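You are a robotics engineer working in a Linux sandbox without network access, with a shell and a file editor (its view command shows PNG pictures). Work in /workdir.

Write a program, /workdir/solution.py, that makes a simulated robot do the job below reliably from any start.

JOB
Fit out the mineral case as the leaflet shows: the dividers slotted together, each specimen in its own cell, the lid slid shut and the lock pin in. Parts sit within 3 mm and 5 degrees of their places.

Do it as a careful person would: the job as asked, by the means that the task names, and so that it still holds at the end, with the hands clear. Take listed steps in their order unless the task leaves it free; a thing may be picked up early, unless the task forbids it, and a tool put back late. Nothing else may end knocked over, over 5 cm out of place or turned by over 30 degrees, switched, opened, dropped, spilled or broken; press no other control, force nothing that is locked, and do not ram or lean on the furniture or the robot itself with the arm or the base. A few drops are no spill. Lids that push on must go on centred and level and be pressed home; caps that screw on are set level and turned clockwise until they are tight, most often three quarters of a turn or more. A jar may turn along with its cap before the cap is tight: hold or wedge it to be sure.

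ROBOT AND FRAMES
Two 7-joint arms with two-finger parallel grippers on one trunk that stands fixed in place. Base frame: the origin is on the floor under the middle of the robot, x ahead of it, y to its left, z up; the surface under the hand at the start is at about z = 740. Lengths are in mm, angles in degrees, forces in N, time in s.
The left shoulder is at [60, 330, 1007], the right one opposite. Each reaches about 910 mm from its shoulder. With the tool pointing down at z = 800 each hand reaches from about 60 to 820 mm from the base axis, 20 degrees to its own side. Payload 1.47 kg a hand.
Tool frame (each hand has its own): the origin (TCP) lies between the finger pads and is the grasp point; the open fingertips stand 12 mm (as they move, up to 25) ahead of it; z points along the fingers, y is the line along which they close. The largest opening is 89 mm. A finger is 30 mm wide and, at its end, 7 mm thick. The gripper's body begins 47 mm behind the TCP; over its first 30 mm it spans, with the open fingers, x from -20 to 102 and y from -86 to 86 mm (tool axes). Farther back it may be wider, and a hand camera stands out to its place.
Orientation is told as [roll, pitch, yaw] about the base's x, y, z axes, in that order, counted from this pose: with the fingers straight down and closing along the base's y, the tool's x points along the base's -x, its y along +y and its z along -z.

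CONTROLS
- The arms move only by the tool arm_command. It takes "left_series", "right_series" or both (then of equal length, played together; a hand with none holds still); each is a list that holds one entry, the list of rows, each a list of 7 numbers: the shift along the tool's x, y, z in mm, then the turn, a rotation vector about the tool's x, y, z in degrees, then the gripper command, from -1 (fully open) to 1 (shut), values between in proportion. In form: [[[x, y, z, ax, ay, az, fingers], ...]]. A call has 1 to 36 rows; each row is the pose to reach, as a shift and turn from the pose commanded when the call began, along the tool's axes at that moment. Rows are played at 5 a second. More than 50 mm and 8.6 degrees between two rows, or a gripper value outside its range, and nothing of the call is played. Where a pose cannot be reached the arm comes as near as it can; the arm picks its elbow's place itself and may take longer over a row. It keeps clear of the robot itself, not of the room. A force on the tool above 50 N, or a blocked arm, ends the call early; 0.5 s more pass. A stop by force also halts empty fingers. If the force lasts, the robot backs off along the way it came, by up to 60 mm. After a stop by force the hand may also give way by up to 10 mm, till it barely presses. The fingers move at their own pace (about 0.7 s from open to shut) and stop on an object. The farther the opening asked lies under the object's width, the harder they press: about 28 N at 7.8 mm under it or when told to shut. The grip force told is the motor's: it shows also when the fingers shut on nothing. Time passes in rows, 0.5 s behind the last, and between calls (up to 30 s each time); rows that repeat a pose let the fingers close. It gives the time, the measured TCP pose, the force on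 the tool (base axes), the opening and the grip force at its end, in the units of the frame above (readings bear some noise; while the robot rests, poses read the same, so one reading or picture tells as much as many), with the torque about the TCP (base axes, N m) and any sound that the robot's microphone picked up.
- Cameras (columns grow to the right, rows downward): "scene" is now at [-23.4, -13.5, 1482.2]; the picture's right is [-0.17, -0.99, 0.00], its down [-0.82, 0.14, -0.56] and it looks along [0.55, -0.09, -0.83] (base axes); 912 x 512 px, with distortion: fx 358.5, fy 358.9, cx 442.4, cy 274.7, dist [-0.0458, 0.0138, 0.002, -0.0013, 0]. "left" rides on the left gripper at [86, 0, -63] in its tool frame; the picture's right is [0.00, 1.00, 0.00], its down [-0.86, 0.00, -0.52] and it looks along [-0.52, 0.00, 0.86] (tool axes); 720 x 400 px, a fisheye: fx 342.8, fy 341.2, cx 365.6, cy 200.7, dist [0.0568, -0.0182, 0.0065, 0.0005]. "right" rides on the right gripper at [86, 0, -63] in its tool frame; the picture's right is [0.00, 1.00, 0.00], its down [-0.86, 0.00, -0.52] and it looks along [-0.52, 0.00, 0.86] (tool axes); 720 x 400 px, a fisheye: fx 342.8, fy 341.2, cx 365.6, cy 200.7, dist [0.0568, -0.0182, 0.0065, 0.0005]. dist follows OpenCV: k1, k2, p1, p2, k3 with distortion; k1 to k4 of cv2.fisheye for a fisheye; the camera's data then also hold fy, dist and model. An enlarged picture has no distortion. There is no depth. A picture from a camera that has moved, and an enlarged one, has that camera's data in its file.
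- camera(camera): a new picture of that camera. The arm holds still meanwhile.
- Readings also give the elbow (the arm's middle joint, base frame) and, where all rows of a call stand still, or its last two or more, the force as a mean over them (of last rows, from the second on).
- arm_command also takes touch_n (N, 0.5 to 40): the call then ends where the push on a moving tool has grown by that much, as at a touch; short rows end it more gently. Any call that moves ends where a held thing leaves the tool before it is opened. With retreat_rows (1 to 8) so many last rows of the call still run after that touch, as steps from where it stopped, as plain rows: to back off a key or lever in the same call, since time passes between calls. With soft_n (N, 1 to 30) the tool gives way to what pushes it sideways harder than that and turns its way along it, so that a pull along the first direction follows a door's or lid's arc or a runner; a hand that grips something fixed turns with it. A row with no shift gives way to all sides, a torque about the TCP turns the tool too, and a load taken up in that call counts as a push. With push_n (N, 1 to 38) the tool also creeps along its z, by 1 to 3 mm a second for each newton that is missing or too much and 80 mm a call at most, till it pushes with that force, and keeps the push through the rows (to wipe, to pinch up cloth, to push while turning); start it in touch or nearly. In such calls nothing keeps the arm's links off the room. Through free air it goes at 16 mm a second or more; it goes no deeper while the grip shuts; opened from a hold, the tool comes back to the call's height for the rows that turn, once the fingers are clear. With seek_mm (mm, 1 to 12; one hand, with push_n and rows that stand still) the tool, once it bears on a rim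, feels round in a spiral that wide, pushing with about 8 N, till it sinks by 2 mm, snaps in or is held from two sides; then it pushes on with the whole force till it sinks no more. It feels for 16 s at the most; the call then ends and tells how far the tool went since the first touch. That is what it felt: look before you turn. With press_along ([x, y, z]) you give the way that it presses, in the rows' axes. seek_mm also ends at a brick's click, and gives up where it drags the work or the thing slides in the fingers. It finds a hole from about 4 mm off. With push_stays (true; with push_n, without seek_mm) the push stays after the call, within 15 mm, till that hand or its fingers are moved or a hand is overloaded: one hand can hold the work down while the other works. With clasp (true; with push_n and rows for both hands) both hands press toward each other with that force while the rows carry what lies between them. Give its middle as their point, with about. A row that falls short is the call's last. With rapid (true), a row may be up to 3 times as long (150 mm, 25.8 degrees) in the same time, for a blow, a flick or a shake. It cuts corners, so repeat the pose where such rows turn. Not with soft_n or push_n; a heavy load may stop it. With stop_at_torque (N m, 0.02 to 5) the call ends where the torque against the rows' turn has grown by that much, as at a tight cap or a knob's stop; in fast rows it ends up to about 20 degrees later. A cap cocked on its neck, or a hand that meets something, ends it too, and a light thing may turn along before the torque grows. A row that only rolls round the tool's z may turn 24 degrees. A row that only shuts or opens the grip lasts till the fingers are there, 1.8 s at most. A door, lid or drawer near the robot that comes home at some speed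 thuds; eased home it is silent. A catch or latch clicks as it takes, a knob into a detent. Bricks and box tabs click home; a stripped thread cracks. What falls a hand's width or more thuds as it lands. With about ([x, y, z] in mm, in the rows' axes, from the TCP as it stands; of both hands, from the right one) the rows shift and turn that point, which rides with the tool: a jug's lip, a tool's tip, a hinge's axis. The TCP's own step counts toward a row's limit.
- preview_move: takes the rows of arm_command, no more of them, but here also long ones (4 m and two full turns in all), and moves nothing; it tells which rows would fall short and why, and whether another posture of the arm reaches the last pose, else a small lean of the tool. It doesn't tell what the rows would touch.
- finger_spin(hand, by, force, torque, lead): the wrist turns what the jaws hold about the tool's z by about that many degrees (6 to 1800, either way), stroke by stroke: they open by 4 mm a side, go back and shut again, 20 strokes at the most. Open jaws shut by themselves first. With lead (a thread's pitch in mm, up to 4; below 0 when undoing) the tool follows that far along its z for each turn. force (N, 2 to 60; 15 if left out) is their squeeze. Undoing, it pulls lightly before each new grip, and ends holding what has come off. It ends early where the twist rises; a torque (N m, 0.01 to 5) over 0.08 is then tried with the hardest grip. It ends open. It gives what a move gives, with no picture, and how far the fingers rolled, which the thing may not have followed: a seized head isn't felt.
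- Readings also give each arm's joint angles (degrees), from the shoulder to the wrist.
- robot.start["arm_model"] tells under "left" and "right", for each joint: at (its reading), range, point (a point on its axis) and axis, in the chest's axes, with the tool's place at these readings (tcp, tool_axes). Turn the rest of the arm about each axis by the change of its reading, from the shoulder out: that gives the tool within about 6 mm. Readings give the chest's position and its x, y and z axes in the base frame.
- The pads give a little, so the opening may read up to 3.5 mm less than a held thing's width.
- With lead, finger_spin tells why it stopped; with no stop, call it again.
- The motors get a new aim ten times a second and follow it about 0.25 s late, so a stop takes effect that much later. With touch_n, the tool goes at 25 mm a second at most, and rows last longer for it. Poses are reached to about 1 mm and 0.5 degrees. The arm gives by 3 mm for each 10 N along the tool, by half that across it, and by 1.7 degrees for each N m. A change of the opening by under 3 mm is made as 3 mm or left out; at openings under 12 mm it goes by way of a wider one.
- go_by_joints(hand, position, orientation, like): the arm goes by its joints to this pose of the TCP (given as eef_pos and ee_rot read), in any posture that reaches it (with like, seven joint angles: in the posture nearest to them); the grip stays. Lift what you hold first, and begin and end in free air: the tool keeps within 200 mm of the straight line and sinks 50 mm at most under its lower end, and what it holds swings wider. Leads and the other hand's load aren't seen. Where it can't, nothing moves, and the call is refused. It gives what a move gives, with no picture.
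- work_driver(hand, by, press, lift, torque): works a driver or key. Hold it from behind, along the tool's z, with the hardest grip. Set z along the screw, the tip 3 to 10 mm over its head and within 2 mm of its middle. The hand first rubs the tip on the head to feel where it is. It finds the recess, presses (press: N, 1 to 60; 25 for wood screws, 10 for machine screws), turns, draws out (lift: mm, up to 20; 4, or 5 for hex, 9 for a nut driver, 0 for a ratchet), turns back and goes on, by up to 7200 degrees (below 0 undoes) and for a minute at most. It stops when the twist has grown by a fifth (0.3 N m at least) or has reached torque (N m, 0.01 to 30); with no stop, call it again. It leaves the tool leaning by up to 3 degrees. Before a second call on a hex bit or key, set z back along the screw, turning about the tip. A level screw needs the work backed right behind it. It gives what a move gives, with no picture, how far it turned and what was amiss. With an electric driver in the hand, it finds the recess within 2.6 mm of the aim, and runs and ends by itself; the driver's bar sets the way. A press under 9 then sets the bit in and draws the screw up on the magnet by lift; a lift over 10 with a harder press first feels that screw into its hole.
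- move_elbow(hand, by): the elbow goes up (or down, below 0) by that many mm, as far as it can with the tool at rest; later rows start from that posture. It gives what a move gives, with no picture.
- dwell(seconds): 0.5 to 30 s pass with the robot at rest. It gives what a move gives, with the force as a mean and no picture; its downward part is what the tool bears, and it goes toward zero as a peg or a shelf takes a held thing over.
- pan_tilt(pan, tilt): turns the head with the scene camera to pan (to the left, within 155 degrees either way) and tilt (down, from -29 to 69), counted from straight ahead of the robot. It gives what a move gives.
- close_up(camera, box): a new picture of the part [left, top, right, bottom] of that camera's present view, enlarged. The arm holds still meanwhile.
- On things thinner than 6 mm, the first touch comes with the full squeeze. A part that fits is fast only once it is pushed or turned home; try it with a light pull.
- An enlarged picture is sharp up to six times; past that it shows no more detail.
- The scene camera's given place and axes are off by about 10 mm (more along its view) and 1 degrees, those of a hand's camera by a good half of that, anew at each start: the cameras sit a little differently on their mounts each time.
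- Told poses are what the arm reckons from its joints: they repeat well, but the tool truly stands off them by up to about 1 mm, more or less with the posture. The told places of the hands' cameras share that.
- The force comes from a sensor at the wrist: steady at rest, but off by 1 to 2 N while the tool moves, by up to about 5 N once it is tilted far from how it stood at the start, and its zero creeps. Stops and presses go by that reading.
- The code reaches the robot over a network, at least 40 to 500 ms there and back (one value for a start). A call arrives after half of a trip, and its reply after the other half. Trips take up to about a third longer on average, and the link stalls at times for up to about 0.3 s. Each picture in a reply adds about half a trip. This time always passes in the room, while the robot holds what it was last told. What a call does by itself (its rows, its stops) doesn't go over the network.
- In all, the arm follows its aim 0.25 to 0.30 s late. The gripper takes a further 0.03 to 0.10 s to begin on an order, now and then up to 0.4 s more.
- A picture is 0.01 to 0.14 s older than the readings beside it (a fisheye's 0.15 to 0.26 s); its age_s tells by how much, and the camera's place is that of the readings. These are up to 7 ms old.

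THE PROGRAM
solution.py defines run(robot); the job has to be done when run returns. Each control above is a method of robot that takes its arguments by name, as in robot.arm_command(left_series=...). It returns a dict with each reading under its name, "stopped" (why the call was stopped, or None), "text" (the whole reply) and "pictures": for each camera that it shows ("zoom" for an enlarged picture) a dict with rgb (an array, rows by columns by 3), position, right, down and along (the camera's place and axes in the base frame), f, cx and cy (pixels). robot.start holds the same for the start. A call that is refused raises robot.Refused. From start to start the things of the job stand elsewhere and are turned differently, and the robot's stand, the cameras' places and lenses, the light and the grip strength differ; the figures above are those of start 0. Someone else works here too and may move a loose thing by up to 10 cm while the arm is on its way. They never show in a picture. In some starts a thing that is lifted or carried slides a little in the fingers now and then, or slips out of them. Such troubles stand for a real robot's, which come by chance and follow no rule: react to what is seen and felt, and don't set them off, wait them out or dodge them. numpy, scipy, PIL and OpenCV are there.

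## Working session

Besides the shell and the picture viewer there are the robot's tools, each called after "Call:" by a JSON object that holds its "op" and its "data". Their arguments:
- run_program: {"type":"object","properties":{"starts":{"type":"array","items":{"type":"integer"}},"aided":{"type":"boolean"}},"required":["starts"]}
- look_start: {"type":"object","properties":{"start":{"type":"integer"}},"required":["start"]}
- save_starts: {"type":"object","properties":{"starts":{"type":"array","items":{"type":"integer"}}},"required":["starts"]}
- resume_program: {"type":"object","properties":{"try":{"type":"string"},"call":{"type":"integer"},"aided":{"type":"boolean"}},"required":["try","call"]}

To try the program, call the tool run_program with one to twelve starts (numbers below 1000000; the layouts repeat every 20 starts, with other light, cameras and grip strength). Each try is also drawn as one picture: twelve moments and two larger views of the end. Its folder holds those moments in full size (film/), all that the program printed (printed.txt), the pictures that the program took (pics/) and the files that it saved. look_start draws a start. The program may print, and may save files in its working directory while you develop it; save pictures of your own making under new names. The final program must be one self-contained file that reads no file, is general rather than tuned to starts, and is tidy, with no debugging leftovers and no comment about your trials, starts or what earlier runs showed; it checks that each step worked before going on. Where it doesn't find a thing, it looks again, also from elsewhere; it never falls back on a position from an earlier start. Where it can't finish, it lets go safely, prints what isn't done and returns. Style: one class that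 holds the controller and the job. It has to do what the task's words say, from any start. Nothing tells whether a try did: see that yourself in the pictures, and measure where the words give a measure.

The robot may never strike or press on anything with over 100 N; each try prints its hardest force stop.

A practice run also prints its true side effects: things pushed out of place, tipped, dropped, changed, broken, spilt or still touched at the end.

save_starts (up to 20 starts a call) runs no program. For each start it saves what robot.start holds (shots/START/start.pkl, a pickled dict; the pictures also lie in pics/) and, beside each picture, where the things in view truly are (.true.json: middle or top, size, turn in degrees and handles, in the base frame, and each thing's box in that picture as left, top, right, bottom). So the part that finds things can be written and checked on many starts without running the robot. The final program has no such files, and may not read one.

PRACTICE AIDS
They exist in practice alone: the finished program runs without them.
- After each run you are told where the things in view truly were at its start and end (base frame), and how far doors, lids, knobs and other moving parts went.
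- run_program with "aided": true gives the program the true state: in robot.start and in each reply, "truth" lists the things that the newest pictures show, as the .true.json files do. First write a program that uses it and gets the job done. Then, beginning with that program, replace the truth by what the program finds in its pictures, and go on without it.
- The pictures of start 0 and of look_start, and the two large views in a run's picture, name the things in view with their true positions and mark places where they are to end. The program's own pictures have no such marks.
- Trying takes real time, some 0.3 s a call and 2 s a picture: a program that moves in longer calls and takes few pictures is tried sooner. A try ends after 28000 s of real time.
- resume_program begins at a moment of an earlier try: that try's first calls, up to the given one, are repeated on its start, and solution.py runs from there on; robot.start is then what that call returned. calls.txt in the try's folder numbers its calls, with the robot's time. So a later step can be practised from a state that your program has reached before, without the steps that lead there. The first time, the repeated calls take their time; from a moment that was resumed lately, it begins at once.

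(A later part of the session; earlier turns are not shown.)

```bash
cd /workdir && cat src/80_job.py
```

```text
    # ---------------------------------------------------------------- dividers

    def seat_divider(self, number):
        self.bring_case(self.fillable)
        kind, seat = DIVIDER_SEATS[number]
        held = self.recover_divider(kind)
        held = self.take_divider(kind) if held is None else held
        for _ in range(3):
            if self.enter_divider(kind, seat, held):
                self.release("right", 14.0)
                self.seated.append(number)
                return
            wall = self.case @ WALL_TOPS[kind]
            level = wall @ self.better_end(kind, wall) @ inv(held)
            self.carry("right", shift(0, 0, 25) @ level)
            self.feel("right", shift(0, 0, -8) @ level, 10.0)
        raise RuntimeError("it does not go into its slots")

    def better_end(self, kind, pose):
        """The turn to that end of a divider at which the right wrist grips it more easily."""
        return min((np.eye(4), rot("z", 180.0)), key=lambda end: abs(self.roll("right", pose @ end @ DIVIDER_GRIP[kind])))

    def take_divider(self, kind):
        """Lifts a divider from the rack and returns its pose in the tool's frame."""
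        hand, grip, pose = self.approach(
            kind, lambda pose: self.choose([self.better_end(kind, pose) @ DIVIDER_GRIP[kind]], [pose], ["right"]), 18.0, 110.0)
        self.grasp(hand, pose @ grip, (1.0, 6.0), 14.0, 7.0)
        held = inv(self.aim[hand]) @ pose
        self.lift(hand)
        self.loose[kind].pop(0)
        return held

    def enter_divider(self, kind, seat, held):
        """Lowers the divider in the right hand into its slots, and tells whether it is down in them.
        It has 1 mm of play between the walls, so its ends go in one after the other."""
        hand, half, end = "right", DIVIDER_LENGTH[kind] / 2.0, self.better_end(kind, self.case @ seat)
        held = self.align(hand, seat @ end @ shift(6, 0, 0), held, 58.0, lambda view, pose: self.held_divider(view, pose, half))

        def hover(along, height, dip):
            return (self.case @ seat @ shift(along - half, 0, height) @ rot("y", -dip) @ shift(half, 0, 0)
                    @ end @ inv(held))

        dip = 4.0 if kind == "short" else 1.0
        self.move(hand, hover(2.5, 51.0, dip))
        if not self.move(hand, hover(2.5, 39.0, dip), hover(-0.5, 38.0, dip), hover(-0.5, 27.0, dip),
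                         hover(0.0, 26.0, 0.0), stride=1.8, turn=1.5, touch_n=6.0):
            return False
        above = self.feel(hand, hover(0.0, -4.0, 0.0), 6.0, 3.0) - 4.0
        if 2.5 < above < 14.0:
            self.feel(hand, hover(0.0, -8.0, 0.0), 20.0)
            self.move(hand, shift(0, 0, 4) @ self.aim[hand])
            above = self.feel(hand, hover(0.0, -4.0, 0.0), 6.0) - 4.0
        return above < 3.5 and self.gap(hand) > 1.5

    def held_divider(self, view, pose, half):
        """The end that lies under the camera tells where the divider is."""
        sides = self.outline([((1 - half, -2, 20), (12 - half, -2, 20), 0.5),
                              ((12 - half, 2, 20), (1 - half, 2, 20), 0.5)], 0.0)
        end = [((-half, 1.0, 0), (-half, -1.0, 0), 0.1)]
        for edges, spread in ((sides, (0, 5, 0, 0, 0, 0)), (end, (10, 0, 0, 0, 0, 0))):
            pose = self.track(self.edge_model(edges, [], SHADES["wood on green"]), pose, [view], spread, 5.0).pose
        return pose

    def recover_divider(self, kind):
        """Takes up a divider that has slipped from the fingers and returns its pose in the tool's frame.
        Returns None if there is none, or if one from the rack had better be taken first to make room."""
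        slip = self.slips.get(kind)
        if slip is None or vars(slip).pop("tried", False):
            return None
        self.sought, model, racked, fallen = kind, self.bar_model(kind), [], []
        for fit in self.strays(model, self.views_round(slip), SHADES["brass"], slip.point):
            stands = tilt_of(fit.pose) > 86.0 and abs(fit.pose[2, 3] - TABLE - 17.0) < 2.5 and self.beside_case(fit.pose, 10.0)
            (racked if stands else fallen).append(fit.pose)
        if any(abs(apply(inv(pose), slip.origin[:3, 3])[2]) < 3.0 for pose in racked):
            del self.slips[kind]
        if not (fallen and kind in self.slips):
            return None
        turn = max((0, 90, 180, 270), key=lambda turn: (fallen[0] @ rot("x", turn))[2, 2])
        width, bar = 4.0 if turn % 180 else DIVIDER_HEIGHT, fallen[0] @ rot("x", turn)
        bank = np.degrees(np.arctan2(bar[2, 1], bar[2, 2]))
        bar = bar @ rot("x", np.clip(bank, -15.0, 15.0) - bank)
        things = self.obstacles() + [(pose, model.boxes) for pose in racked]
        options = [(self.hindrance(middle @ grip, width + room, things), abs(x) / 30.0 - room / 5.0, middle, grip, width + room)
                   for middle in (bar, bar @ rot("z", 180.0)) for x in np.arange(0.0, DIVIDER_LENGTH[kind] / 2.0, 6.0)
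                   for grip in grips(-x, 0, 2, (0,)) if self.usable("right", middle @ grip) for room in (12.0, 6.0)]
        self.require(options, "it has fallen out of reach")
        hindered, _, middle, grip, opening = min(options, key=lambda option: sum(option[:2]) + self.random.random())
        number = len(self.seated)
        if hindered and slip.left_for != number and kind in (later for later, _ in DIVIDER_SEATS[number + 1:]):
            slip.left_for = number
            return None
        slip.tried = True
        self.go("right", middle @ grip @ shift(0, 0, -60), opening)
        self.grasp("right", middle @ grip @ shift(0, 0, 6), (width - 4.0, width + 2.5), opening, 8.5)
        held = inv(self.aim["right"]) @ middle
        self.lift("right")
        self.carry("right", shift(0, 0, 900.0 - self.aim["right"][2, 3]) @ self.aim["right"])
        try:
            self.go_by_joints("left", *BEFORE_HANDOVER)
            self.hand_over(kind, held, width)
        finally:
            self.set_gap("left", 60.0)
            self.move("left", self.aim["left"] @ shift(0, 0, -60), BEFORE_HANDOVER[0], stride=25.0)
            self.go_by_joints("left", *PARKED["left"])
        self.load.origin = self.slips.pop(kind).origin
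        return inv(DIVIDER_GRIP[kind])

    def hand_over(self, kind, held, width):
        """The left hand takes the divider by its end and turns its notches the right way,
        and the right hand takes it back by its faces. held is the pose of its middle in the right tool."""
        half = DIVIDER_LENGTH[kind] / 2.0
        middle = flat(*apply(HANDOVER, (0, 0, half + 2.0)), 90.0)
        self.carry("right", middle @ inv(held))
        start = HANDOVER @ rot("z", 0.0 if width > 4.0 else -90.0)
        self.move("left", start @ shift(0, 0, -60), gap=60.0)
        self.grasp("left", start, (1.0, 6.5), 60.0)
        self.set_gap("right", width + 12.0)
        self.move("right", shift(0, 0, 50) @ self.aim["right"], stride=12.0)
        self.move("right", middle @ DIVIDER_GRIP[kind] @ shift(0, 0, -90), gap=60.0)
        self.require(self.move("left", HANDOVER) and self.gap("left") > 1.5, "it was lost between the hands")
        model = self.bar_model(kind)
        view = self.look("right", apply(middle, model.points), 30.0)
        fit = max((self.track(model, middle @ shift(x, y, 0), [view], (10, 10, 0.5, 0, 0, 5))
                   for x in (0, -4, 4) for y in (0, -4, 4, -8, 8)), key=lambda fit: fit.score)
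        self.require(fit.score > 0.5, "it is not seen in the left hand")
        notched = 0.0
        for x in NOTCHES[kind]:
            tone, shown = self.sample(view, self.lattice(fit.pose, (x - 8.0, x, x + 8.0), (-6.0, 6.0), 2.0), view.tone)
            notched += shown.all() * np.diff(norm(tone[:, 1] - tone[:, ::2].mean(1), axis=1))[0]
        bar = fit.pose @ rot("x", -90.0 if (notched > 0.0) == (kind == "long") else 90.0)
        turned = HANDOVER @ rot("z", np.copysign(90.0, bar[0, 2]))
        self.require(self.move("left", turned) and self.gap("left") > 1.5, "it was lost between the hands")
        goal = turned @ inv(HANDOVER) @ bar @ shift(0, 0, -DIVIDER_HEIGHT / 2.0) @ DIVIDER_GRIP[kind]
        self.move("right", goal @ shift(0, 0, -50), gap=18.0)
        self.grasp("right", goal, (1.0, 6.0), 14.0)

    # ---------------------------------------------------------------- specimens

    def place_specimen(self, name):
        self.bring_case(self.fillable)

        def direct(pose):
            return self.choose(SQUARE_GRIPS, [pose, self.case @ CELLS[name]], ["right"]) or self.choose(
                SQUARE_GRIPS, [pose, self.case @ CELLS[name]], ["left"])

        def plan(pose):
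            return direct(pose) or self.choose(SPECIMEN_GRIPS, [pose])

        for _ in range(4):
            hand, grip, pose = self.approach(name, plan, 46.0, 65.0)
            if tilt_of(grip) < 1.0 and abs(grip[1, 1]) > 0.9 and self.usable(hand, self.case @ CELLS[name] @ grip):
                break
            self.relay(name, hand, grip, pose)
        else:
            raise RuntimeError("no hand reaches both it and its cell")
        held = self.pick_specimen(hand, grip, pose)
        for _ in range(3):
            held = self.align(hand, CELLS[name], held, 52.0, self.held_specimen)
            goal = self.case @ CELLS[name] @ inv(held)
            self.move(hand, shift(0, 0, 49) @ goal)
            self.feel(hand, shift(0, 0, 25) @ goal, 4.0, 4.0)
            if self.feel(hand, shift(0, 0, 15) @ goal, 3.0, 1.5) < 1.5 and self.feel(hand, shift(0, 0, -1.5) @ goal, 4.0) < 6.0:
                self.release(hand, self.gap(hand) + 5.0, 75.0)
                self.filled.append(name)
                del self.loose[name]
                self.refit_case(self.look(hand))
                return
        raise RuntimeError("it does not go into its cell")

    def pick_specimen(self, hand, grip, pose):
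        """Lifts a specimen and returns its pose in the tool's frame."""
        self.grasp(hand, pose @ grip, (14.0, 36.0), 46.0)
        self.lift(hand, 15.0)
        view = self.look(hand, apply(self.aim[hand] @ inv(grip), corners((-32, 32), (-32, 32))))
        fit = self.find(self.models["specimen"], [view], view.tool @ inv(grip) @ shift(0, 2, 0), 6.0,
                        np.arange(-12, 13, 3), 0.7, 4, (5, 5, 3, 0, 0, 10))
        return inv(view.tool) @ fit.pose

    def held_specimen(self, view, pose):
        """A specimen can slide in the fingers only along their pads."""
        model = self.models["specimen"]
        fits = [self.track(model, pose @ shift(x, 0, z), [view], (5, 0, 5, 0, 0, 0), 1.5)
                for z in (0, -2, -4, -6, 2) for x in (0, -3, 3)]
        fit = max(fits, key=lambda fit: fit.score - 0.01 * norm(fit.pose[:3, 3] - pose[:3, 3]))
        return self.track(model, fit.pose, [view], (1, 1, 0, 0, 0, 3), 0.7).pose

    def relay(self, name, hand, grip, pose, taken=False, opening=46.0):
        """Moves a specimen to a free spot from which the right hand can take it to its cell.
        If there is none, it moves another one away from such a spot instead."""
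        cell = self.case @ CELLS[name]
        upright = [option for option in SQUARE_GRIPS if self.usable("right", cell @ option)] or SQUARE_GRIPS

        def first_suitable(spots, spare):
            places = (flat(*spot, yaw_of(pose) + turn) for spot in spots
                      for turn in (0, 30, -30, 60, -60, 90, -90, 135, -135, 180))
            return next((place for place in places if self.usable(hand, place @ grip, 10.0)
                         and self.choose(upright, [place], ["right"], spare)), None)

        for room, spare in ((48.0, 40.0), (42.0, 10.0)):
            place = first_suitable(self.free_spots((pose[:3, 3] + cell[:3, 3]) / 2.0, room, taken), spare)
            if place is not None:
                self.grasp(hand, pose @ grip, (14.0, opening - 2.0), opening)
                self.lift(hand)
                self.set_down(hand, place @ grip)
                self.loose[name] = [place]
                return
        others = [other for other in self.specimen_areas() if hand == "left" and other != name
                  and first_suitable([self.loose[other][0][:3, 3]], 30.0) is not None]
        self.require(others, "there is no free spot to pass it on")
        other = min(others, key=lambda other: self.loose[other][0][1, 3])
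        self.relay(other, *self.approach(other, lambda it: self.choose(SPECIMEN_GRIPS, [it], ["right"]), 46.0, 65.0))

    def recover_specimen(self, name):
        """Stands a specimen that has slipped on a free spot, unless it has landed upright with room round it."""
        self.sought, seen, slip = name, self.loose.pop(name, []), self.slips[name]
        views, things = self.views_round(slip), self.obstacles()
        fits = self.strays(self.plate_model(), views, SHADES["white"], slip.point)
        if not fits:
            self.loose[name] = seen
            return
        pose = self.mineral_side(views, fits[0].pose)
        if pose[2, 2] > 0.99 and pose[2, 3] < TABLE + 3.5:
            pose = self.label_to_front(views, flat(*pose[:2, 3], TABLE, yaw_of(pose)), 6.0)
            self.loose[name] = [pose]
        if name not in self.loose or self.hindrance(pose @ SQUARE_GRIPS[0], 46.0, things):
            options = [(self.hindrance(pose @ grip, opening, things) + tilt_of(pose @ grip) / 15.0 + tilt_of(grip) / 30.0
                        + tip / 8.0 - opening / 8.0 + self.random.random(), hand, grip, opening, tip)
                       for grip, opening, tip in STRAY_GRIPS for hand in SHOULDER
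                       if (pose @ grip)[2, 2] < -0.58 and self.usable(hand, pose @ grip)]
            self.require(options, f"the {name} has fallen where no hand can take it")
            _, hand, grip, opening, tip = min(options, key=lambda option: option[0] + (option[1] == "left"))
            hinge = shift(-23.5, 0, 2) @ rot("y", -tip) @ shift(23.5, 0, -2)
            self.go(hand, pose @ grip @ shift(0, 0, -60), opening)
            self.relay(name, hand, hinge @ grip, pose @ inv(hinge), opening=opening)
        del self.slips[name]

    # ---------------------------------------------------------------- lid and pin

    def slide_lid(self):
        if self.loose["lid"] or not self.lid_on:
            self.lid_on = False
            self.enter_lid()
        for _ in range(3):
            lid = self.sight_lid()
            out = apply(inv(self.case), lid[:3, 3])[0]
            if out < 1.2:
                return
            choice = self.choose(LID_GRIPS, [lid, self.case @ shift(0, 0, LEDGE)])
            self.require(choice, "the lid's handle is out of reach")
            hand, grip = choice
            self.go(hand, lid @ grip @ shift(0, 0, -40), 36.0)
            self.grasp(hand, lid @ grip, (11.0, 19.0), 36.0)
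            self.load = None
            self.feel(hand, self.case @ shift(-3.0, 0, LEDGE) @ grip, 12.0, 4.0)
            self.release(hand, 36.0)
        raise RuntimeError("the lid does not shut")

    def enter_lid(self):
        """Takes the lid by its handle, leads its nose into the grooves and slides it along them."""
        hand, _, _ = self.approach("lid", lambda pose: self.choose(LID_GRIPS, [pose]), 36.0, 150.0)
        self.locate_case(hand)
        self.bring_case(self.closable)
        hand, grip, pose = self.approach(
            "lid", lambda pose: self.choose(LID_GRIPS, [pose, *self.lid_way(self.case)]), 36.0, 150.0)
        self.grasp(hand, pose @ grip, (11.0, 19.0), 36.0)
        self.lift(hand)

        def nose_at(x, y, z, dip, skew):
            return self.case @ flat(x, y, LEDGE + z, skew) @ rot("y", -dip) @ shift(-LID_NOSE, 0, 0) @ grip

        ready = shift(0, 0, 20) @ nose_at(*LID_ENTRY[0])
        if abs(self.roll(hand, ready) - self.roll(hand, self.aim[hand])) > 40.0:
            for end in (self.aim[hand], ready):
                self.carry(hand, flat(420.0, SHOULDER[hand][1], CRUISE, 180.0 - self.roll(hand, end) - yaw_of(grip))
                           @ shift(*-grip[:3, 3]) @ grip)
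        self.carry(hand, ready)
        view = self.look(hand)
        grip = inv(self.held_lid(view, view.tool @ inv(grip))) @ view.tool
        free = self.force(hand)
        for point in LID_ENTRY:
            short = self.feel(hand, nose_at(*point), 4.0, 3.0 if point[0] > 90 else 4.0)
            if short > 3.0 or (self.force(hand) - free) @ self.case[:3, 0] > 2.5:
                if self.gap(hand) > 1.5:
                    self.move(hand, self.case @ shift(135.0 - LID_NOSE, 0, LEDGE + 1.0) @ grip, stride=6.0)
                self.lid_on = self.gap(hand) < 1.5 and point[0] < 80
                raise RuntimeError("the lid does not run in its grooves")
        self.load, self.lid_on, self.loose["lid"] = None, True, []
        self.feel(hand, nose_at(LID_NOSE - 2.5, 0.0, 0.4, 0.0, 0.0), 8.0)
        self.release(hand, 36.0)

    def held_lid(self, view, pose):
        handle = shift(HOLE_X, 0.0, 10.0)
        starts = [(0, y, z, roll, 0, 0) for roll in (0, 2, -2, 4, -4, 6, -6) for z in (0, -3, -6) for y in (0, 3, -3)]
        fits = [self.track(self.models["lid"], pose @ handle @ nudge(start) @ inv(handle), [view],
                           (1, 3, 3, 0, 0.1, 0.1), 1.5, handle[:3, 3]) for start in starts]
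        return max(fits, key=lambda fit: fit.score - 0.02 * norm(step_of(inv(pose) @ fit.pose))).pose

    def sight_lid(self, hands=tuple(SHOULDER)):
        """Finds the case again, and returns the pose of the lid in its grooves."""
        lid = self.case @ shift(0, 0, LEDGE)
        choice = self.choose(grips(HOLE_X - 30.0, 0, 140.0, (180, 90, 270, 0)), [lid], hands)
        self.require(choice, "the lid is out of sight")
        hand, above = choice
        self.go(hand, lid @ above, FULL_GAP)
        view = self.look(hand)
        fit = self.find(self.case_model(), [view], self.case, 15.0, (-2, -1, 0, 1, 2), 1.0, spread=FLAT_ON_TABLE)
        self.require(fit.score > 0.5, "the case is not where it was")
        self.case = flat(*fit.pose[:2, 3], TABLE, yaw_of(fit.pose))
        fit = self.find(self.models["lid in grooves"], [view], fit.pose @ shift(110, 0, LEDGE), (115.0, 3.0), (0,),
                        1.0, 6, (10, 1, 0, 0, 0, 0.5))
        self.require(fit.score > 0.5, "the lid is not seen in its grooves")
        return flat(*fit.pose[:2, 3], TABLE + LEDGE, yaw_of(fit.pose))

    def can_lean(self, hand, pin, spare=0.0):
        """Whether the hand can take the leaning grip on the pin, with the lean across its forearm."""
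        pose = pin @ LEANING_PIN_GRIP
        return self.usable(hand, pose, spare) and 45.0 + spare < abs(self.roll(hand, pose)) < 135.0 - spare

    def lock_lid(self):
        if not self.pin_in:
            self.insert_pin()
        above = self.press_pin()
        self.pin_in = above > -5.0
        self.require(abs(above) < 2.5, "the pin is not home")

    def insert_pin(self):
        """The pin lies flat and has to end upright, so it is gripped with the tool leaning by about
        half a right angle, and put in with the tool leaning the other way."""
        self.survey()
        hand = next((hand for hand in SHOULDER if self.can_lean(hand, self.case @ PIN_SEAT)), None)
        self.require(hand, "the lock's hole is out of reach")
        seat = self.sight_lid([hand]) @ shift(0, 0, -LEDGE) @ PIN_SEAT
        pose = self.lay_pin_ready(hand)
        goal = pose @ LEANING_PIN_GRIP
        self.go(hand, shift(0, 0, 60) @ goal, 32.0)
        self.move(hand, shift(0, 0, 12) @ goal)
        self.require(self.feel(hand, shift(0, 0, -8) @ goal, 3.0, 2.0) < 16.0, "the fingers met something beside the pin")
        self.move(hand, shift(0, 0, 1) @ self.aim[hand])
        self.shut(hand, (10.0, 16.0), 32.0)
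        view = self.look(hand, apply(pose, corners((-30, 40), (-30, 30))))
        fit = self.track(self.models["pin"], pose, [view])
        self.require(fit.score > 0.5, "the pin is not seen in the fingers")
        held = inv(view.tool) @ fit.pose
        self.lift(hand)
        self.carry(hand, shift(0, 0, PIN_SHAFT + 30.0) @ seat @ inv(held))
        self.move(hand, shift(0, 0, PIN_SHAFT + 5.0) @ seat @ inv(held))
        view = self.look(hand, apply(seat, corners((-45, 15), (-30, 30))))
        held = inv(view.tool) @ self.track(self.models["pin"], view.tool @ held, [view], (5, 2, 0, 0, 0, 3), 4.0).pose
        for miss in [0.0] + [radius * 1j ** quarter for radius in (2.0, 2.5 + 2.5j, 4.5) for quarter in range(4)]:
            goal = seat @ shift(0, miss.imag, miss.real) @ inv(held)
            self.move(hand, shift(0, 0, PIN_SHAFT + 4.0) @ goal)
            if self.feel(hand, shift(0, 0, 12) @ goal, 4.0, 2.0) < 6.0:
                break
            self.move(hand, shift(0, 0, 6) @ self.aim[hand])
        else:
            raise RuntimeError("the pin does not find its hole")
        self.require(self.gap(hand) > 1.5, "it was lost on the way")
        self.release(hand, 24.0)
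        self.pin_in = True

    def lay_pin_ready(self, hand):
        """Lays the pin where that hand has room to take it with the leaning grip, unless it lies so."""
        def ready(pose, spare):
            behind = self.lattice(pose, np.arange(-180.0, -35.0, 10.0), np.arange(-70.0, 71.0, 10.0))
            return self.can_lean(hand, pose, spare) and not self.map_at(self.occupied, behind).any()

        def plan(pose):
            return self.choose(PIN_GRIPS, [pose], [hand]) or self.choose(PIN_GRIPS, [pose])

        for _ in range(4):
            taker, grip, pose = self.approach("pin", plan, 32.0, 75.0)
            if taker == hand and ready(pose, 0.0):
                return pose
            places = [flat(x, y, TABLE + 7.0, self.bearing(hand, shift(x, y, 0)) + turn)
                      for x, y, _ in self.free_spots(pose[:3, 3], 50.0) for turn in (-90, 90)]
            place = next((place for place in places if ready(place, 25.0) and self.usable(taker, place @ grip, 10.0)
                          and self.choose(PIN_GRIPS, [place], [hand], 25.0)), None)
            if place is None and taker != hand:
                place = next((place for place in places if self.usable(taker, place @ grip, 10.0)
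                              and self.choose(PIN_GRIPS, [place], [hand], 25.0)), None)
            self.require(place is not None, "there is no room to take the pin up")
            self.grasp(taker, pose @ grip, (10.0, 16.0), 32.0, 14.0)
            self.lift(taker)
            self.set_down(taker, place @ grip)
            self.loose["pin"] = [place]
        raise RuntimeError("the pin does not stay where it is laid")

    def press_pin(self):
        """Presses where the pin's head belongs with the shut fingers. Returns how far it then stands
        above its place; if there is no pin, that is below zero."""
        top = grips(HOLE_X, 0, LEDGE + HANDLE_TOP + PIN_HEAD + 3.0, (180, 90, 270, 0))
        choice = self.choose(top, [self.case], sorted(SHOULDER, key=lambda hand: hand != self.active))
        self.require(choice, "the pin's head is out of reach")
        hand, goal = choice[0], self.case @ choice[1]
        self.go(hand, shift(0, 0, 30) @ goal, 0.0)
        above = self.feel(hand, shift(0, 0, -7) @ goal, 6.0) - 7.0
        if above > 1.5:
            self.feel(hand, shift(0, 0, -12) @ goal, 30.0)
            self.move(hand, shift(0, 0, 5) @ self.aim[hand])
            above = self.feel(hand, shift(0, 0, -7) @ goal, 6.0) - 7.0
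        self.move(hand, shift(0, 0, 50) @ goal)
        return above

    # ---------------------------------------------------------------- the job

    def let_go(self):
        """Puts back what the working hand still holds, or notes where it was lost, and draws the hand clear."""
        hand = self.active
        if hand is None:
            return
        if self.load and self.grip[hand] == 0.0 and self.gap(hand) > 1.5:
            try:
                self.set_down(hand, self.load.origin)
                return
            except RuntimeError as trouble:
                print(f"It could not be put back: {trouble}.")
        if self.load:
            here = self.aim[hand][:2, 3]
            back = self.load.origin[:2, 3] - here
            point = np.r_[here + back * min(0.5, 60.0 / (norm(back) + 1.0)), TABLE]
            self.slips[self.sought] = SimpleNamespace(hand=hand, point=point, origin=self.load.origin, left_for=None)
        self.release(hand, max(self.grip[hand], self.gap(hand) + 8.0))

    def attempt(self, step, *arguments):
        """Does a step; after trouble it lets go, looks at the table anew and tries again."""
        for number in range(7):
            try:
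                if number and step != self.prepare:
                    self.survey()
                    for name in CELLS.keys() & self.slips.keys() - {*self.filled}:
                        self.recover_specimen(name)
                step(*arguments)
                return True
            except (RuntimeError, self.robot.Refused) as trouble:
                print(f"{step.__name__}{arguments}: {trouble}.")
                self.let_go()
        return False

    def run(self):
        steps = [("finding the case", self.prepare)]
        steps += [(f"divider {number + 1}", self.seat_divider, number) for number in range(len(DIVIDER_SEATS))]
        steps += [(name, self.place_specimen, name) for name in CELLS]
        steps += [("the lid", self.slide_lid), ("the pin", self.lock_lid)]
        while steps and self.attempt(*steps[0][1:]):
            steps.pop(0)
        self.park()
        print("Not done: " + ", ".join(step[0] for step in steps) if steps else "The case is fitted out and locked.")


def run(robot):
    MineralCaseJob(robot).run()
```

```bash
cd /workdir && cat src/60_table.py
```

```text
    # ---------------------------------------------------------------- the map of the table

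    def map_table(self):
        """Marks all that is not bare felt, and measures the distances to the cards that stand behind."""
        points = self.lattice(np.eye(4), MAP_X, MAP_Y, TABLE)
        rgb = cv2.GaussianBlur(self.sample(self.look("scene"), points)[0], (0, 0), 0.8) + 10.0
        middle = (abs(points[..., 0] - 540.0) < 110.0) & (abs(points[..., 1]) < 350.0)
        tone = np.log(rgb / np.median(rgb[middle], 0))
        hue = tone - tone.mean(-1, keepdims=True)
        other = ndimage.binary_opening((norm(hue, axis=-1) > 0.13) | (tone.mean(-1) > 0.5), np.ones((2, 2)))
        patches, _ = ndimage.label(ndimage.binary_opening(~other, np.ones((3, 3))))
        self.occupied = ~np.isin(patches, patches[middle & (patches > 0)])
        if self.loose.get("lid"):
            self.occupied |= self.area(self.loose["lid"][0], 130.0, 94.0)
        pale = ndimage.binary_fill_holes((tone[..., 2] > 0.6) & (points[..., 0] > 560.0) | (points[..., 0] > 990.0))
        self.to_cards = 5.0 * ndimage.distance_transform_edt(~ndimage.binary_opening(pale, np.ones((15, 15))))

    def area(self, pose, half_x, half_y):
        """The map's cells within a rectangle about this pose."""
        local = self.lattice(inv(pose), MAP_X, MAP_Y)
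        return (abs(local[..., 0]) < half_x) & (abs(local[..., 1]) < half_y)

    @staticmethod
    def map_at(layer, points):
        rows, columns = (np.clip(np.round((points[..., k] - axis[0]) / 5.0).astype(int), 0, len(axis) - 1)
                         for k, axis in ((1, MAP_Y), (0, MAP_X)))
        return layer[rows, columns]

    def clear_of_cards(self, points, margin):
        """The cards lean back, so a point may lie the farther behind their feet the higher it is."""
        return self.map_at(self.to_cards, points - np.outer(points[:, 2] - TABLE, (CARD_SLOPE, 0, 0))).min() > margin

    def specimen_areas(self):
        return {name: self.area(poses[0], 33.0, 33.0) for name, poses in self.loose.items() if name in CELLS and poses}

    def free_spots(self, near, room, taken=False):
        """Spots of bare felt with that much room round them; the near and roomy ones come first."""
        blocked = np.any([self.occupied | taken | self.area(self.case, 130.0, 100.0), *self.specimen_areas().values()], 0)
        clearance = 5.0 * ndimage.distance_transform_edt(np.pad(~blocked, 1))[1:-1:3, 1:-1:3]
        points = self.lattice(np.eye(4), MAP_X, MAP_Y, TABLE)[::3, ::3][clearance > room]
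        cost = norm(points[:, :2] - near[:2], axis=1) - 4.0 * np.minimum(clearance[clearance > room], room + 25.0)
        return points[np.argsort(cost)]

    # ---------------------------------------------------------------- finding the parts

    def table_views(self):
        self.park()
        return [self.look("scene", corners((x - 190, x + 190), (y - 270, y + 270), TABLE))
                for x in (380, 680) for y in (320, -90, -500)]

    def survey(self):
        """Finds the case and all loose parts with the scene camera."""
        views = self.table_views()
        fit = self.find(self.case_model(), views, self.case, 130.0, np.arange(-30, 31, 2), 2.0)
        if norm(step_of(inv(self.case) @ fit.pose)) > 4.0:
            self.case = fit.pose
        left = [kind for number, (kind, _) in enumerate(DIVIDER_SEATS) if number not in self.seated]
        whole = flat(540.0, -100.0, TABLE, 0.0), (330.0, 680.0)
        self.loose = {name: self.spot(name, views, *whole) for name in {*left, "pin", "lid"}}
        self.map_table()
        self.loose.update(self.spot_specimens([name for name in CELLS if name not in self.filled], views, *whole))

    def beside_case(self, pose, margin):
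        x, y, _ = abs(apply(inv(self.case), pose[:3, 3]))
        return x > 122.5 + margin or y > 92.0 + margin

    def spot(self, name, views, frame, span):
        """Places where a part seems to lie, the likeliest first."""
        if name in CELLS:
            return self.spot_specimens([name], views, frame, span).get(name, [])
        model = self.models[name]
        if name == "lid":
            found = self.search(model, views, frame, span, np.arange(0, 360, 2), 2.5, 8, 60.0)
            least = 0.65 if self.lid_on else 0.5
            return [it.pose for it in found if self.beside_case(it.pose, 40.0) and it.match > least][:2]
        frame = frame @ shift(0, 0, 7.0)
        if name == "pin":
            found = self.search(model, views, frame, span, np.arange(0, 360, 10), 1.5, 12, 40.0)
            return [it.pose for it in found if self.beside_case(it.pose, 0.0) and it.match > 0.35][:3]
        found = self.search(model, views, frame, span, np.arange(0, 180, 1.5), 1.5, 8, 20.0)
        return [it.pose for it in found if self.beside_case(it.pose, 10.0) and it.match > 0.45][:4]

    def spot_specimens(self, names, views, frame, span):
        """Finds specimens by their square bases and shares these names out among them by their colours."""
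        model = self.models["base"]
        known = [poses[0] for name, poses in self.loose.items() if name in CELLS and name not in names and poses]
        found = [it for it in self.search(model, views, frame, span, np.arange(0, 90, 6), 1.5, 24, 55.0)
                 if it.match > 0.6 and self.beside_case(it.pose, 15.0) and self.map_at(self.to_cards, it.pose[:3, 3])
                 and all(norm((it.pose - other)[:2, 3]) > 20.0 for other in known)]
        if not (found and names):
            return {}
        poses = [self.track(model, it.pose, views).pose for it in found]
        unlike = np.array([self.unlikeness(self.colour(views, pose), names) for pose in poses])
        cost = np.minimum(unlike, 6.0) + 0.05 * unlike - [[it.match] for it in found]
        return {names[column]: [self.label_to_front(views, poses[row], 1.55)]
                for row, column in zip(*linear_sum_assignment(cost))}

    def colour(self, views, pose):
        """A specimen's colour against that of its own base, which cancels the light's."""
        def values(points):
            return np.concatenate([rgb[shown] for rgb, shown in (self.sample(view, points) for view in views)] + [np.ones((1, 3))])

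        across = np.linspace(-7.0, 7.0, 8)
        mineral = values(np.vstack([self.lattice(pose, across, across, z) for z in (10, 14, 18)]))
        base = values(np.vstack([self.lattice(pose @ rot("z", turn), np.linspace(-20, 20, 15), [20.0], BASE_TOP)
                                 for turn in (0, 90, 180, 270)]))
        return np.log((np.median(mineral, 0) + 10.0) / (np.percentile(base, 65, axis=0) + 10.0))

    @staticmethod
    def unlikeness(colour, names):
        off = np.array([colour - COLOURS[name] for name in names])
        return np.hypot(norm(off - off.mean(1, keepdims=True), axis=1) / 0.12, off.mean(1) / 0.3)

    def label_to_front(self, views, pose, threshold):
        """Turns a specimen's pose so that the side with the print is its front. If no side
        shows print above the threshold, the label lies behind the mineral."""
        sides, prints = [pose @ rot("z", turn) for turn in (0, 90, 180, 270)], []
        strip = self.lattice(np.eye(4), np.arange(-14.0, 14.1, 0.5), np.arange(-21.0, -16.9, 0.5), BASE_TOP)
        for side in sides:
            contrasts, seen = [], 0.0
            for view in views:
                tone, shown = self.sample(view, apply(side, strip), view.tone.mean(-1))
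                shown &= ~self.hidden(strip.reshape(-1, 3), apply(inv(side), self.eye(view)[:3, 3]),
                                      [(-14, 14, -13, 15, BASE_TOP, 28)]).reshape(shown.shape)
                seen = max(seen, shown.mean())
                if shown.mean() > 0.4:
                    change = 100.0 * abs(tone[:, 2:] - tone[:, :-2]) / tone[:, 1:-1]
                    contrasts.append(np.percentile(change[shown[:, 1:-1]], 65))
            prints.append(max(contrasts, default=threshold - 0.3 * seen))
        return sides[int(np.argmax(prints))]

    @staticmethod
    def printed(name):
        """A name as ink, much as its label bears it."""
        letters = []
        for letter in name.upper():
            glyph = cv2.putText(np.zeros((60, 60), np.uint8), letter, (5, 45), cv2.FONT_HERSHEY_TRIPLEX, 1.5, 255, 2)
            left, _, width, _ = cv2.boundingRect(glyph)
            letters.append(cv2.resize(glyph[:, left - 1:left + width + 1], (LETTER_WIDTHS.get(letter, 30), 60)))
        return np.hstack(letters) / np.float32(255.0)

    @staticmethod
    def word_shape(ink):
        """A word's pattern of ink, whatever its size, as a unit vector."""
        left, top, width, height = cv2.boundingRect((ink > 0.55).astype(np.uint8))
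        ink = ink[top:top + max(height, 1), left:left + max(width, 1)]
        ink = cv2.GaussianBlur(cv2.resize(ink, (128, 16), interpolation=cv2.INTER_AREA), (0, 0), 1.5, sigmaY=1.0)
        ink = (ink - ink.mean(1, keepdims=True)).ravel()
        return ink / (norm(ink) + 1e-6)

    def read_label(self, view, pose):
        """The name on a specimen's label, or None if it cannot be read, and its pose with the label in front."""
        strip = self.lattice(np.eye(4), np.arange(-18.4, 18.4, 0.2), np.arange(-16.6, -21.5, -0.2), BASE_TOP + 0.5)
        best = 0.55, None, self.label_to_front([view], pose, 6.0)
        for side in (pose @ rot("z", turn) for turn in (0, 90, 180, 270)):
            grey = self.sample(view, apply(side, strip))[0].mean(-1) + 1.0
            ink = 1.0 - grey / cv2.morphologyEx(grey, cv2.MORPH_CLOSE, np.ones((1, 25), np.uint8))
            shape = self.word_shape(ink / max(np.percentile(ink, 97), 0.1))
            best = max(best, *((shape @ word, name, side) for name, word in self.words.items()), key=lambda it: it[0])
        return best[1:]

    # ---------------------------------------------------------------- finding a part that has slipped

    def obstacles(self):
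        """The case and the specimens on the table, each as a pose with boxes."""
        return [(self.case, self.case_model().boxes + [(-120, 120, -90, 90, 0, FLOOR + 1.0)])] + [
            (poses[0], [(-25, 25, -25, 25, 0, BASE_TOP), (-15, 15, -15, 15, 0, 30)])
            for name, poses in self.loose.items() if name in CELLS and poses]

    def covered(self, points, things):
        """Which points lie in or under one of these things."""
        return np.any([self.hidden(apply(inv(at), points), apply(inv(at), (0, 0, 1e6)), boxes, -0.5)
                       for at, boxes in things], 0)

    def hindrance(self, pose, gap, things):
        """How many points of the hand, at this pose and opening, have one of the things in their way down."""
        tip, half = self.fingertip(gap), gap / 2.0
        side = np.vstack([corners(np.arange(-15, 16, 5), half + np.array(out), tip - up)
                          for out, up in (((0, 3, 6), 0), ((9, 12), 8), ((0, 12), 25), ((25,), 48), ((45,), 58))])
        points = apply(pose, np.vstack([side, side * (1, -1, 1), corners(np.arange(-20, 106, 25), (-30, 0, 30), -47)]))
        return (self.covered(points, things) | (points[:, 2] < TABLE - 1.0)).sum()

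    def views_round(self, slip):
        """Close-ups from four sides of where a part slipped, with the obstacles screened off."""
        views, circle = [], [apply(flat(*slip.point, turn), (160, 0, 0)) for turn in range(0, 360, 30)]
        for turn in (135, 45, -45, -135):
            if (pose := self.viewpoint(slip.hand, slip.point, 190.0, turn, back=50.0)) is not None:
                self.go(slip.hand, pose, FULL_GAP)
                views.append(self.look(slip.hand, circle, 0.0))
                views[-1].screens += self.obstacles()
        return views

    def strays(self, model, views, shade, point):
        """The fits of a plate that may be the part that slipped near this point, the best first."""
        if len(views) < 2:
            return []
        shades = [shade(view.tone) - np.median(shade(view.tone)) for view in views]
        tints = [np.clip(2.0 * image / np.percentile(image, 99.0), 0.0, 1.0) for image in shades]
        fits = self.polish(model, views, tints, self.roam(model, views, tints, point), self.obstacles())
        return [fit for fit in fits if fit.score > 0.55 and self.clear_of_cards(apply(fit.pose, model.points), 5.0)]

    def mineral_side(self, views, plate):
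        """A specimen's pose, with its x uphill, from that of its base. The base's underside is plain."""
        plate = plate @ rot("x", 180.0 * (plate[2, 2] < 0.0))
        view = max(views, key=lambda view: apply(inv(plate), self.eye(view)[:3, 3])[2])
        tone, shown = self.sample(view, self.lattice(plate, *[np.arange(-19.0, 20.0)] * 2, 2.0), view.tone.mean(-1))
        plain = shown.mean() > 0.3 and np.percentile(abs(tone[shown] / np.median(tone[shown]) - 1.0), 85) < 0.08
        pose = plate @ rot("x", 180.0 * plain) @ shift(0, 0, -4)
        return max((pose @ rot("z", turn) for turn in (0, 90, 180, 270)), key=lambda pose: pose[2, 0])

    # ---------------------------------------------------------------- going to a part

    def candidates(self, name):
        """Where to look for a part: where it was seen, where a new survey sees it, and where
        the hands' cameras see it from above."""
        yield from list(self.loose.get(name, []))
        self.survey()
        yield from list(self.loose.get(name, []))
        behind = self.case[:2, 3] + (150.0, 0.0)
        for x, y in [behind] + [(x, y) for y in (-550, -200, 100, 380) for x in (420, 640)]:
            for hand in SHOULDER if y < 0 else reversed(SHOULDER):
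                if (pose := self.viewpoint(hand, (x, y, TABLE), 220.0)) is not None:
                    self.go(hand, pose, FULL_GAP)
                    yield from self.spot(name, [self.look(hand)], flat(x - 30.0, y, TABLE, 0.0), (170.0, 260.0))[:1]
                    break

    def inspect(self, hand, name, pose):
        """A part's exact pose from a close-up, or None if it is not about there. If a specimen's label
        bears another name, the two have been mistaken for each other, and the other's place is returned."""
        model = self.models["base" if name in CELLS else name]
        view = self.look(hand, np.vstack([apply(shift(*offset) @ pose, model.points)
                                          for offset in corners((-15, 15), (-15, 15))]))
        if name in DIVIDER_LENGTH:
            fit = self.find(model, [view], pose, (25.0, 14.0), np.arange(-3, 3.1, 1), 1.0, spread=FLAT_ON_TABLE)
        elif name == "lid":
            fit = self.find(model, [view], pose, 25.0, np.arange(-4, 4.1, 1), 1.5, spread=FLAT_ON_TABLE)
        else:
            fit = self.find(model, [view], pose, 22.0, np.arange(-20, 21, 4), 1.0,
                            spread=ON_TABLE if name == "pin" else FLAT_ON_TABLE)
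        if fit.score < (0.8 if name == "long" else 0.7):
            return None
        read, pose = self.read_label(view, fit.pose) if name in CELLS else (None, fit.pose)
        if read in (None, name):
            return pose
        self.loose[name], self.loose[read] = self.loose.get(read, []), [pose]
        return next((other for other in self.loose[name] if norm((other - pose)[:2, 3]) > 20.0), None)

    def approach(self, name, plan, opening, distance):
        """Brings a hand over a part. plan names the hand and the grip for a pose of the part."""
        self.sought = name
        for pose in self.candidates(name):
            for _ in range(4):
                if (choice := plan(pose)) is None:
                    break
                hand, grip = choice
                self.go(hand, pose @ grip @ shift(0, 0, -distance), opening)
                expected, pose = pose, self.inspect(hand, name, pose)
                if pose is None:
                    break
                if norm(step_of(inv(expected) @ pose)) < 15.0:
                    others = [other for other in self.loose.get(name, []) if norm((other - pose)[:2, 3]) > 20.0]
                    self.loose[name] = [pose] + others
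                    return hand, grip, pose
        raise RuntimeError("it is nowhere to be seen within reach")
```

```bash
cd /workdir && cat src/50_fit.py | sed -n 120,228p; cat drop.py; sed -n 95,112p runs/027_start5/log.txt | cut -c1-330
```

```text
                          (across[chosen] * turn) ** power)
                spectrum = spectrum + field * fft.fft2(template).conj()
            score = np.where(inside, fft.ifft2(spectrum).real / shown.sum(), -1.0).astype(np.float32)
            rows, columns = np.nonzero(inside & (score >= cv2.dilate(score, np.ones((5, 5), np.uint8))))
            best = np.argsort(-score[rows, columns])[:count]
            candidates += [(score[r, c], xs[c] + 1j * ys[r], turn) for r, c in zip(rows[best], columns[best])]
        kept = []
        for score, place, turn in sorted(candidates, key=lambda candidate: -candidate[0]):
            if all(abs(place - other) + abs(turn - other_turn) * abs(spots).max() > apart for _, other, other_turn in kept):
                kept.append((score, place, turn))
                if len(kept) == count:
                    break
        return [SimpleNamespace(pose=frame @ flat(place.real, place.imag, 0.0, np.angle(turn, deg=True)), match=score)
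                for score, place, turn in kept]

    def find(self, model, views, frame, span, yaws, cell, tries=4, spread=ON_TABLE):
        """The best fit that tracking makes of the search's best candidates."""
        fits = [self.track(model, candidate.pose, views, spread, reach=2.5 * max(cell, 1.0))
                for candidate in self.search(model, views, frame, span, yaws, cell, tries)]
        return max(fits, key=lambda fit: fit.score - 5.0 / (fit.seen + 1))

    def roam(self, model, views, tints, centre):
        """Rough poses of a plate that may lie tilted, at any height, near this point. Random poses climb to
        where the views agree on its edges, and their tints, pictures from 0 to 1, show its colour inside them."""
        cell, rng = 2.0, self.random
        origin, across = np.subtract(centre, (220.0, 220.0, 0.0)), np.arange(0.0, 440.0, cell)
        layers = [self.lattice(shift(*origin), across, across, z) for z in np.arange(0.0, 84.0, cell)]
        edges = np.array([self.edge_field(views, layer, cell, None) for layer in layers])
        samples = np.array([[self.sample(view, layer, tint) for layer in layers] for view, tint in zip(views, tints)])
        colour = samples.prod(2).sum(0) / np.maximum(samples[:, :, 1].sum(0), 1.0)
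        colour[:, self.map_at(self.to_cards, layers[0]) < 5.0] = -1.0
        chosen = np.linspace(0, len(model.points) - 1, 36).astype(int)
        points, along = model.points[chosen], model.along[chosen]

        def score(states, edges, colour):
            turns = Rotation.from_euler("xyz", states[:, 3:], degrees=True).as_matrix()
            at, inside = ((turns @ spots.T + (states[:, :3] - origin)[..., None]) / cell for spots in (points, 0.87 * points[::2]))
            ways = turns @ along.T
            field, tint = (volume[tuple(np.clip(np.rint(spots[:, 2 - k]).astype(int), 0, volume.shape[k] - 1) for k in range(3))]
                           for volume, spots in ((edges, at), (colour, inside)))
            return (0.45 * tint.mean(1) - (field * (ways[:, 0] - 1j * ways[:, 1]) ** 2).real.mean(1)
                    + 0.2 * np.minimum(at[:, 2].min(1) + 1.0, 0.0))

        count, degrees = 400000, np.minimum(np.degrees(1.0 / points.max(0)[[1, 0, 0]]), 6.0)
        states = np.c_[centre + rng.uniform((-160, -160, -2), (160, 160, 60), (count, 3)),
                       rng.normal(0.0, (70.0, 12.0), (count, 2)), rng.uniform(0.0, 360.0, count)]
        for blur, keep, steps in ((2.0, 12000, 12), (1.0, 3000, 30), (0.3, 800, 60)):
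            volumes = [ndimage.gaussian_filter(volume, (0, blur, blur)) for volume in (edges, colour)]
            scores = np.concatenate([score(part, *volumes) for part in np.array_split(states, 40)])
            states, scores = self.best_apart(states, scores, keep)
            for _ in range(steps):
                step = rng.normal(0.0, 0.6 + 1.7 * blur, states.shape) * (rng.random(states.shape) < 0.45)
                way = rng.choice((1.0, 6.0), len(states)) * step[:, 0] + 1j * step[:, 1]
                way *= np.exp(1j * np.radians(states[:, 5]))
                trial = states + np.c_[way.real, way.imag, 1.5 * step[:, 2], step[:, 3:] * degrees]
                trial_scores = score(trial, *volumes)
                better = trial_scores > scores
                states[better], scores[better] = trial[better], trial_scores[better]
        return [shift(*state[:3]) @ rot("xyz", state[3:]) for state in self.best_apart(states, 0.3 * scores, 80)[0]]

    def polish(self, model, views, tints, poses, things):
        """Fits of a plate from these rough poses, the best first and no two in one place. A fit counts
        less if little of it is seen, if it lacks the plate's colour, or if it overlaps known things."""
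        size = model.points.max(0)

        def fitted(pose):
            fit = self.track(model, pose, views, (10, 10, 10, 15, 10, 10), 2.5)
            ring, core = (apply(fit.pose, scale * model.points[None]) for scale in (0.87, 0.5))
            tint = np.hstack([tint[shown] for tint, shown in map(self.sample, views, [ring] * len(views), tints)])
            fit.score *= (fit.seen / (fit.seen + 40.0) * min(1.0, tint.sum() / (0.6 * len(tint) + 1.0))
                          * (1.0 - self.covered(core[0], things).mean()))
            return fit

        def apart(fits):
            kept = []
            for fit in sorted(fits, key=lambda fit: -fit.score):
                offsets = (abs(apply(inv(other.pose), fit.pose[:3, 3])) for other in kept)
                if all(x > size[0] or np.hypot(y, z) > size[1] for x, y, z in offsets):
                    kept.append(fit)
            return kept

        fits = apart(map(fitted, poses))
        slides = [shift(x, 0, 0) for x in np.arange(-48.0, 49.0, 4.0)] if size[0] > 4.0 * size[1] else []
        for more in (slides, []):
            jolts = map(nudge, self.random.normal(0.0, (1.5, 1.5, 2.0, *(150.0 / size[[1, 0]]), 1.0), (16, 6)))
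            fits = apart(fits + [fitted(fit.pose @ jolt) for jolt in [*jolts, *more] for fit in fits[:5]])
        return fits

    @staticmethod
    def best_apart(states, scores, count):
        """So many of the best states, and their scores; the more of them share a place, the less they count."""
        places = np.round(states[:, :2] / 25.0) @ (1000.0, 1.0)
        order = np.lexsort((-scores, places))
        rank = np.arange(len(order)) - np.searchsorted(places[order], places[order])
        kept = order[np.argsort(0.15 * np.log1p(rank) - scores[order])[:count]]
        return states[kept], scores[kept]

    def adjust_camera(self, camera, model, pose, sightings, pose_spread, camera_spread):
        """Corrects a camera's mount and focal length, and the model's pose, so that all views agree.
        A sighting is a view with the model's fit to that view alone."""
        values = np.r_[np.zeros(6), self.correction[camera]]
        matches = [self.match_edges(view, model, fit.pose, 0.8) for view, fit in sightings]
        for tolerance in (8.0, 2.0, 0.6, 0.3, 0.3):
            values = self.solve(
                lambda trial: np.concatenate([self.misses(match, pose @ nudge(trial), trial[6:]) for match in matches]),
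                values, np.r_[pose_spread, camera_spread], np.concatenate([match.found for match in matches]), tolerance)
        self.correction[camera] = values[6:]
        return pose @ nudge(values)

from lab import *
class Drop(Lab):
    """opens the fingers part way through a carry"""
    drop_at=None
    def carry(s,hand,pose):
        if s.armed(hand): s.drop_at=s.rng.uniform(*s.window)
        return super().carry(hand,pose)
    def armed(s,hand): return False
    window=(0,1)
    def play(s,hand,poses,gap=None,**o):
        if s.drop_at is None: return super().play(hand,poses,gap,**o)
        k=int(s.drop_at*len(poses)) if s.drop_at<1 else int(s.drop_at); s.drop_at=None
        k=min(k,len(poses)-1); batch=(poses+[poses[-1]]*5)[:k+5][:36]; org=inv(s.aim[hand]); f=1-2*(s.gap(hand)+12)/FULL_GAP
        rows=[[*map(float,step_of(org@p)),1.0 if i<k else f] for i,p in enumerate(batch)]
        s.log('DROP at row',k,'of',len(poses),batch[k]); s.dropped=batch[k]
        s.robot.arm_command(**{hand+'_series':[rows]})
        s.reading=s.robot.arm_command(**{hand+'_series':[[[0,0,0,0,0,0,1.0]]*4]}); s.reading['stopped']='the held thing left the tool'; s.aim[hand]=s.told_pose(hand); return False
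class Collect(Drop):
    def __init__(s,robot,mode):
        super().__init__(robot); s.rng=np.random.default_rng(int(robot.start['right_eef_pos'][0]*10)); s.mode=mode; s.want=False
    def armed(s,hand): w=s.want and s.load is not None; s.want=False; return w
    def attempt(s,step,*a):
        n=step.__name__
        if s.mode=='div' and n not in('prepare','seat_divider'): return False
        p={'seat_divider':0.8 if s.mode=='div' else 0,'place_specimen':0.75,'slide_lid':1,'lock_lid':0}.get(n,0)
        if s.rng.uniform()>=p: return super().attempt(step,*a)
        s.step=(n,a); s.want=True; s.dropped=None; s.log('===== drop',n,a,s.robot.n)
        try: step(*a)
        except RuntimeError as e:
            hand=s.active; s.let_go()
            if s.dropped is not None: s.views_round(s.slips[s.sought])
            if n=='place_specimen': s.loose.pop(a[0],None)
        return n!='slide_lid'
class Rescue(Drop):
    """drops each part once with probability p and lets the job recover"""
    def __init__(s,robot,p,last=None,window=(0,1)):
        super().__init__(robot); s.rng=np.random.default_rng(int(robot.start['right_eef_pos'][0]*10)+1); s.p=p; s.want=False; s.last=last; s.window=window; s.over=False
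    def armed(s,hand):
        w=s.want and s.load is not None
        if w: s.want=False
        return w
    def attempt(s,step,*a):
        n=step.__name__
        if s.over and n!=s.last: return False
        s.over=n==s.last
        s.want=s.rng.uniform()<s.p.get(n,0); return super().attempt(step,*a)
#80 t169.5 go_by_joints hand=right position=[400.0, -330.0, 1000.0] -> [399.5, -331.2, 999.7] [0.0, 0.0, 179.7] F[0.2, -0.1, -0.1]  gap 8.1 q[0, -27, 0, 137, 0, 70, 0]  
#81 t175.1  right=19 -> [433.2, -426.3, 930.6] [0.1, 0.1, 35.9] F[0.2, -0.2, -0.1]  gap 88.3 q[-27, -14, 12, 138, 4, 56, 127]  
#83 close_up right
#84 t180.5  right=12 -> [502.3, -438.6, 929.7] [0.0, -0.1, 125.7] F[0.1, -0.1, -0.3]  gap 88.3 q[-21, 0, 7, 124, 0, 57, 40]  
#86 close_up right
#87 t186.0  right=12 -> [513.5, -369.4, 930.2] [0.1, 0.2, -144.3] F[0.2, -0.2, 0.0]  gap 88.3 q[-16, 0, 11, 124, 0, 56, -41]  
#89 close_up right
#90 t191.5  right=12 -> [444.2, -358.8, 929.3] [0.2, -0.2, -54.6] F[0.0, -0.1, -0.5]  gap 88.3 q[-9, -14, 4, 138, 1, 56, -131]  
#92 close_up right
   ROAM [ 473. -399.  740.] 0.83/686 [ 429. -445.  758.] [ 90.  -0. -90.]; 0.80/720 [ 472. -370.  753.] [ 86.   1. 126.]; 0.73/593 [ 399. -472.  758.] [-90.   0. -90.];
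#93 t229.2  right=24 -> [471.0, -376.5, 836.6] [-4.1, 1.6, 126.3] F[0.0, 0.1, -0.2]  gap 16.4 q[-25, -1, 18, 143, 3, 34, 44]  
#94 t230.6  right=2 -> [474.2, -376.5, 796.2] [-4.1, 1.6, 126.3] F[0.3, 0.0, -0.1]  gap 16.4 q[-24, 6, 17, 144, 0, 26, 47]  
#95 t232.8  right=7 touch_n=5.0 -> [474.6, -376.0, 781.6] [-4.2, 1.7, 126.3] F[-0.1, -0.2, 1.2]  gap 16.4 q[-24, 9, 16, 144, -2, 24, 48] STOP stopped in row 6 (right hand): the force on the tool changed by as much as was asked; the commanded pose now lies on the row's line, as far along as the tool got 
   feel grasp left 11.1
   TROUBLE the fingers met something on their way down
#96 t234.6  right=3 -> [475.6, -375.9, 781.7] [-4.1, 1.7, 126.3] F[0.2, -0.1, 0.0]  gap 23.9 q[-24, 9, 16, 144, -2, 24, 48]  
#97 t236.5  right=5 -> [470.7, -377.4, 841.2] [-4.2, 1.7, 126.3] F[0.0, 0.1, -0.3]  gap 23.9 q[-24, -1, 17, 143, 4, 34, 44]  
#98 t239.3  right=9 -> [400.6, -331.2, 999.7] [-0.2, -0.2, -179.9] F[0.4, -0.1, -0.2]  gap 23.9 q[-13, -27, 11, 136, 6, 70, -5]  
```

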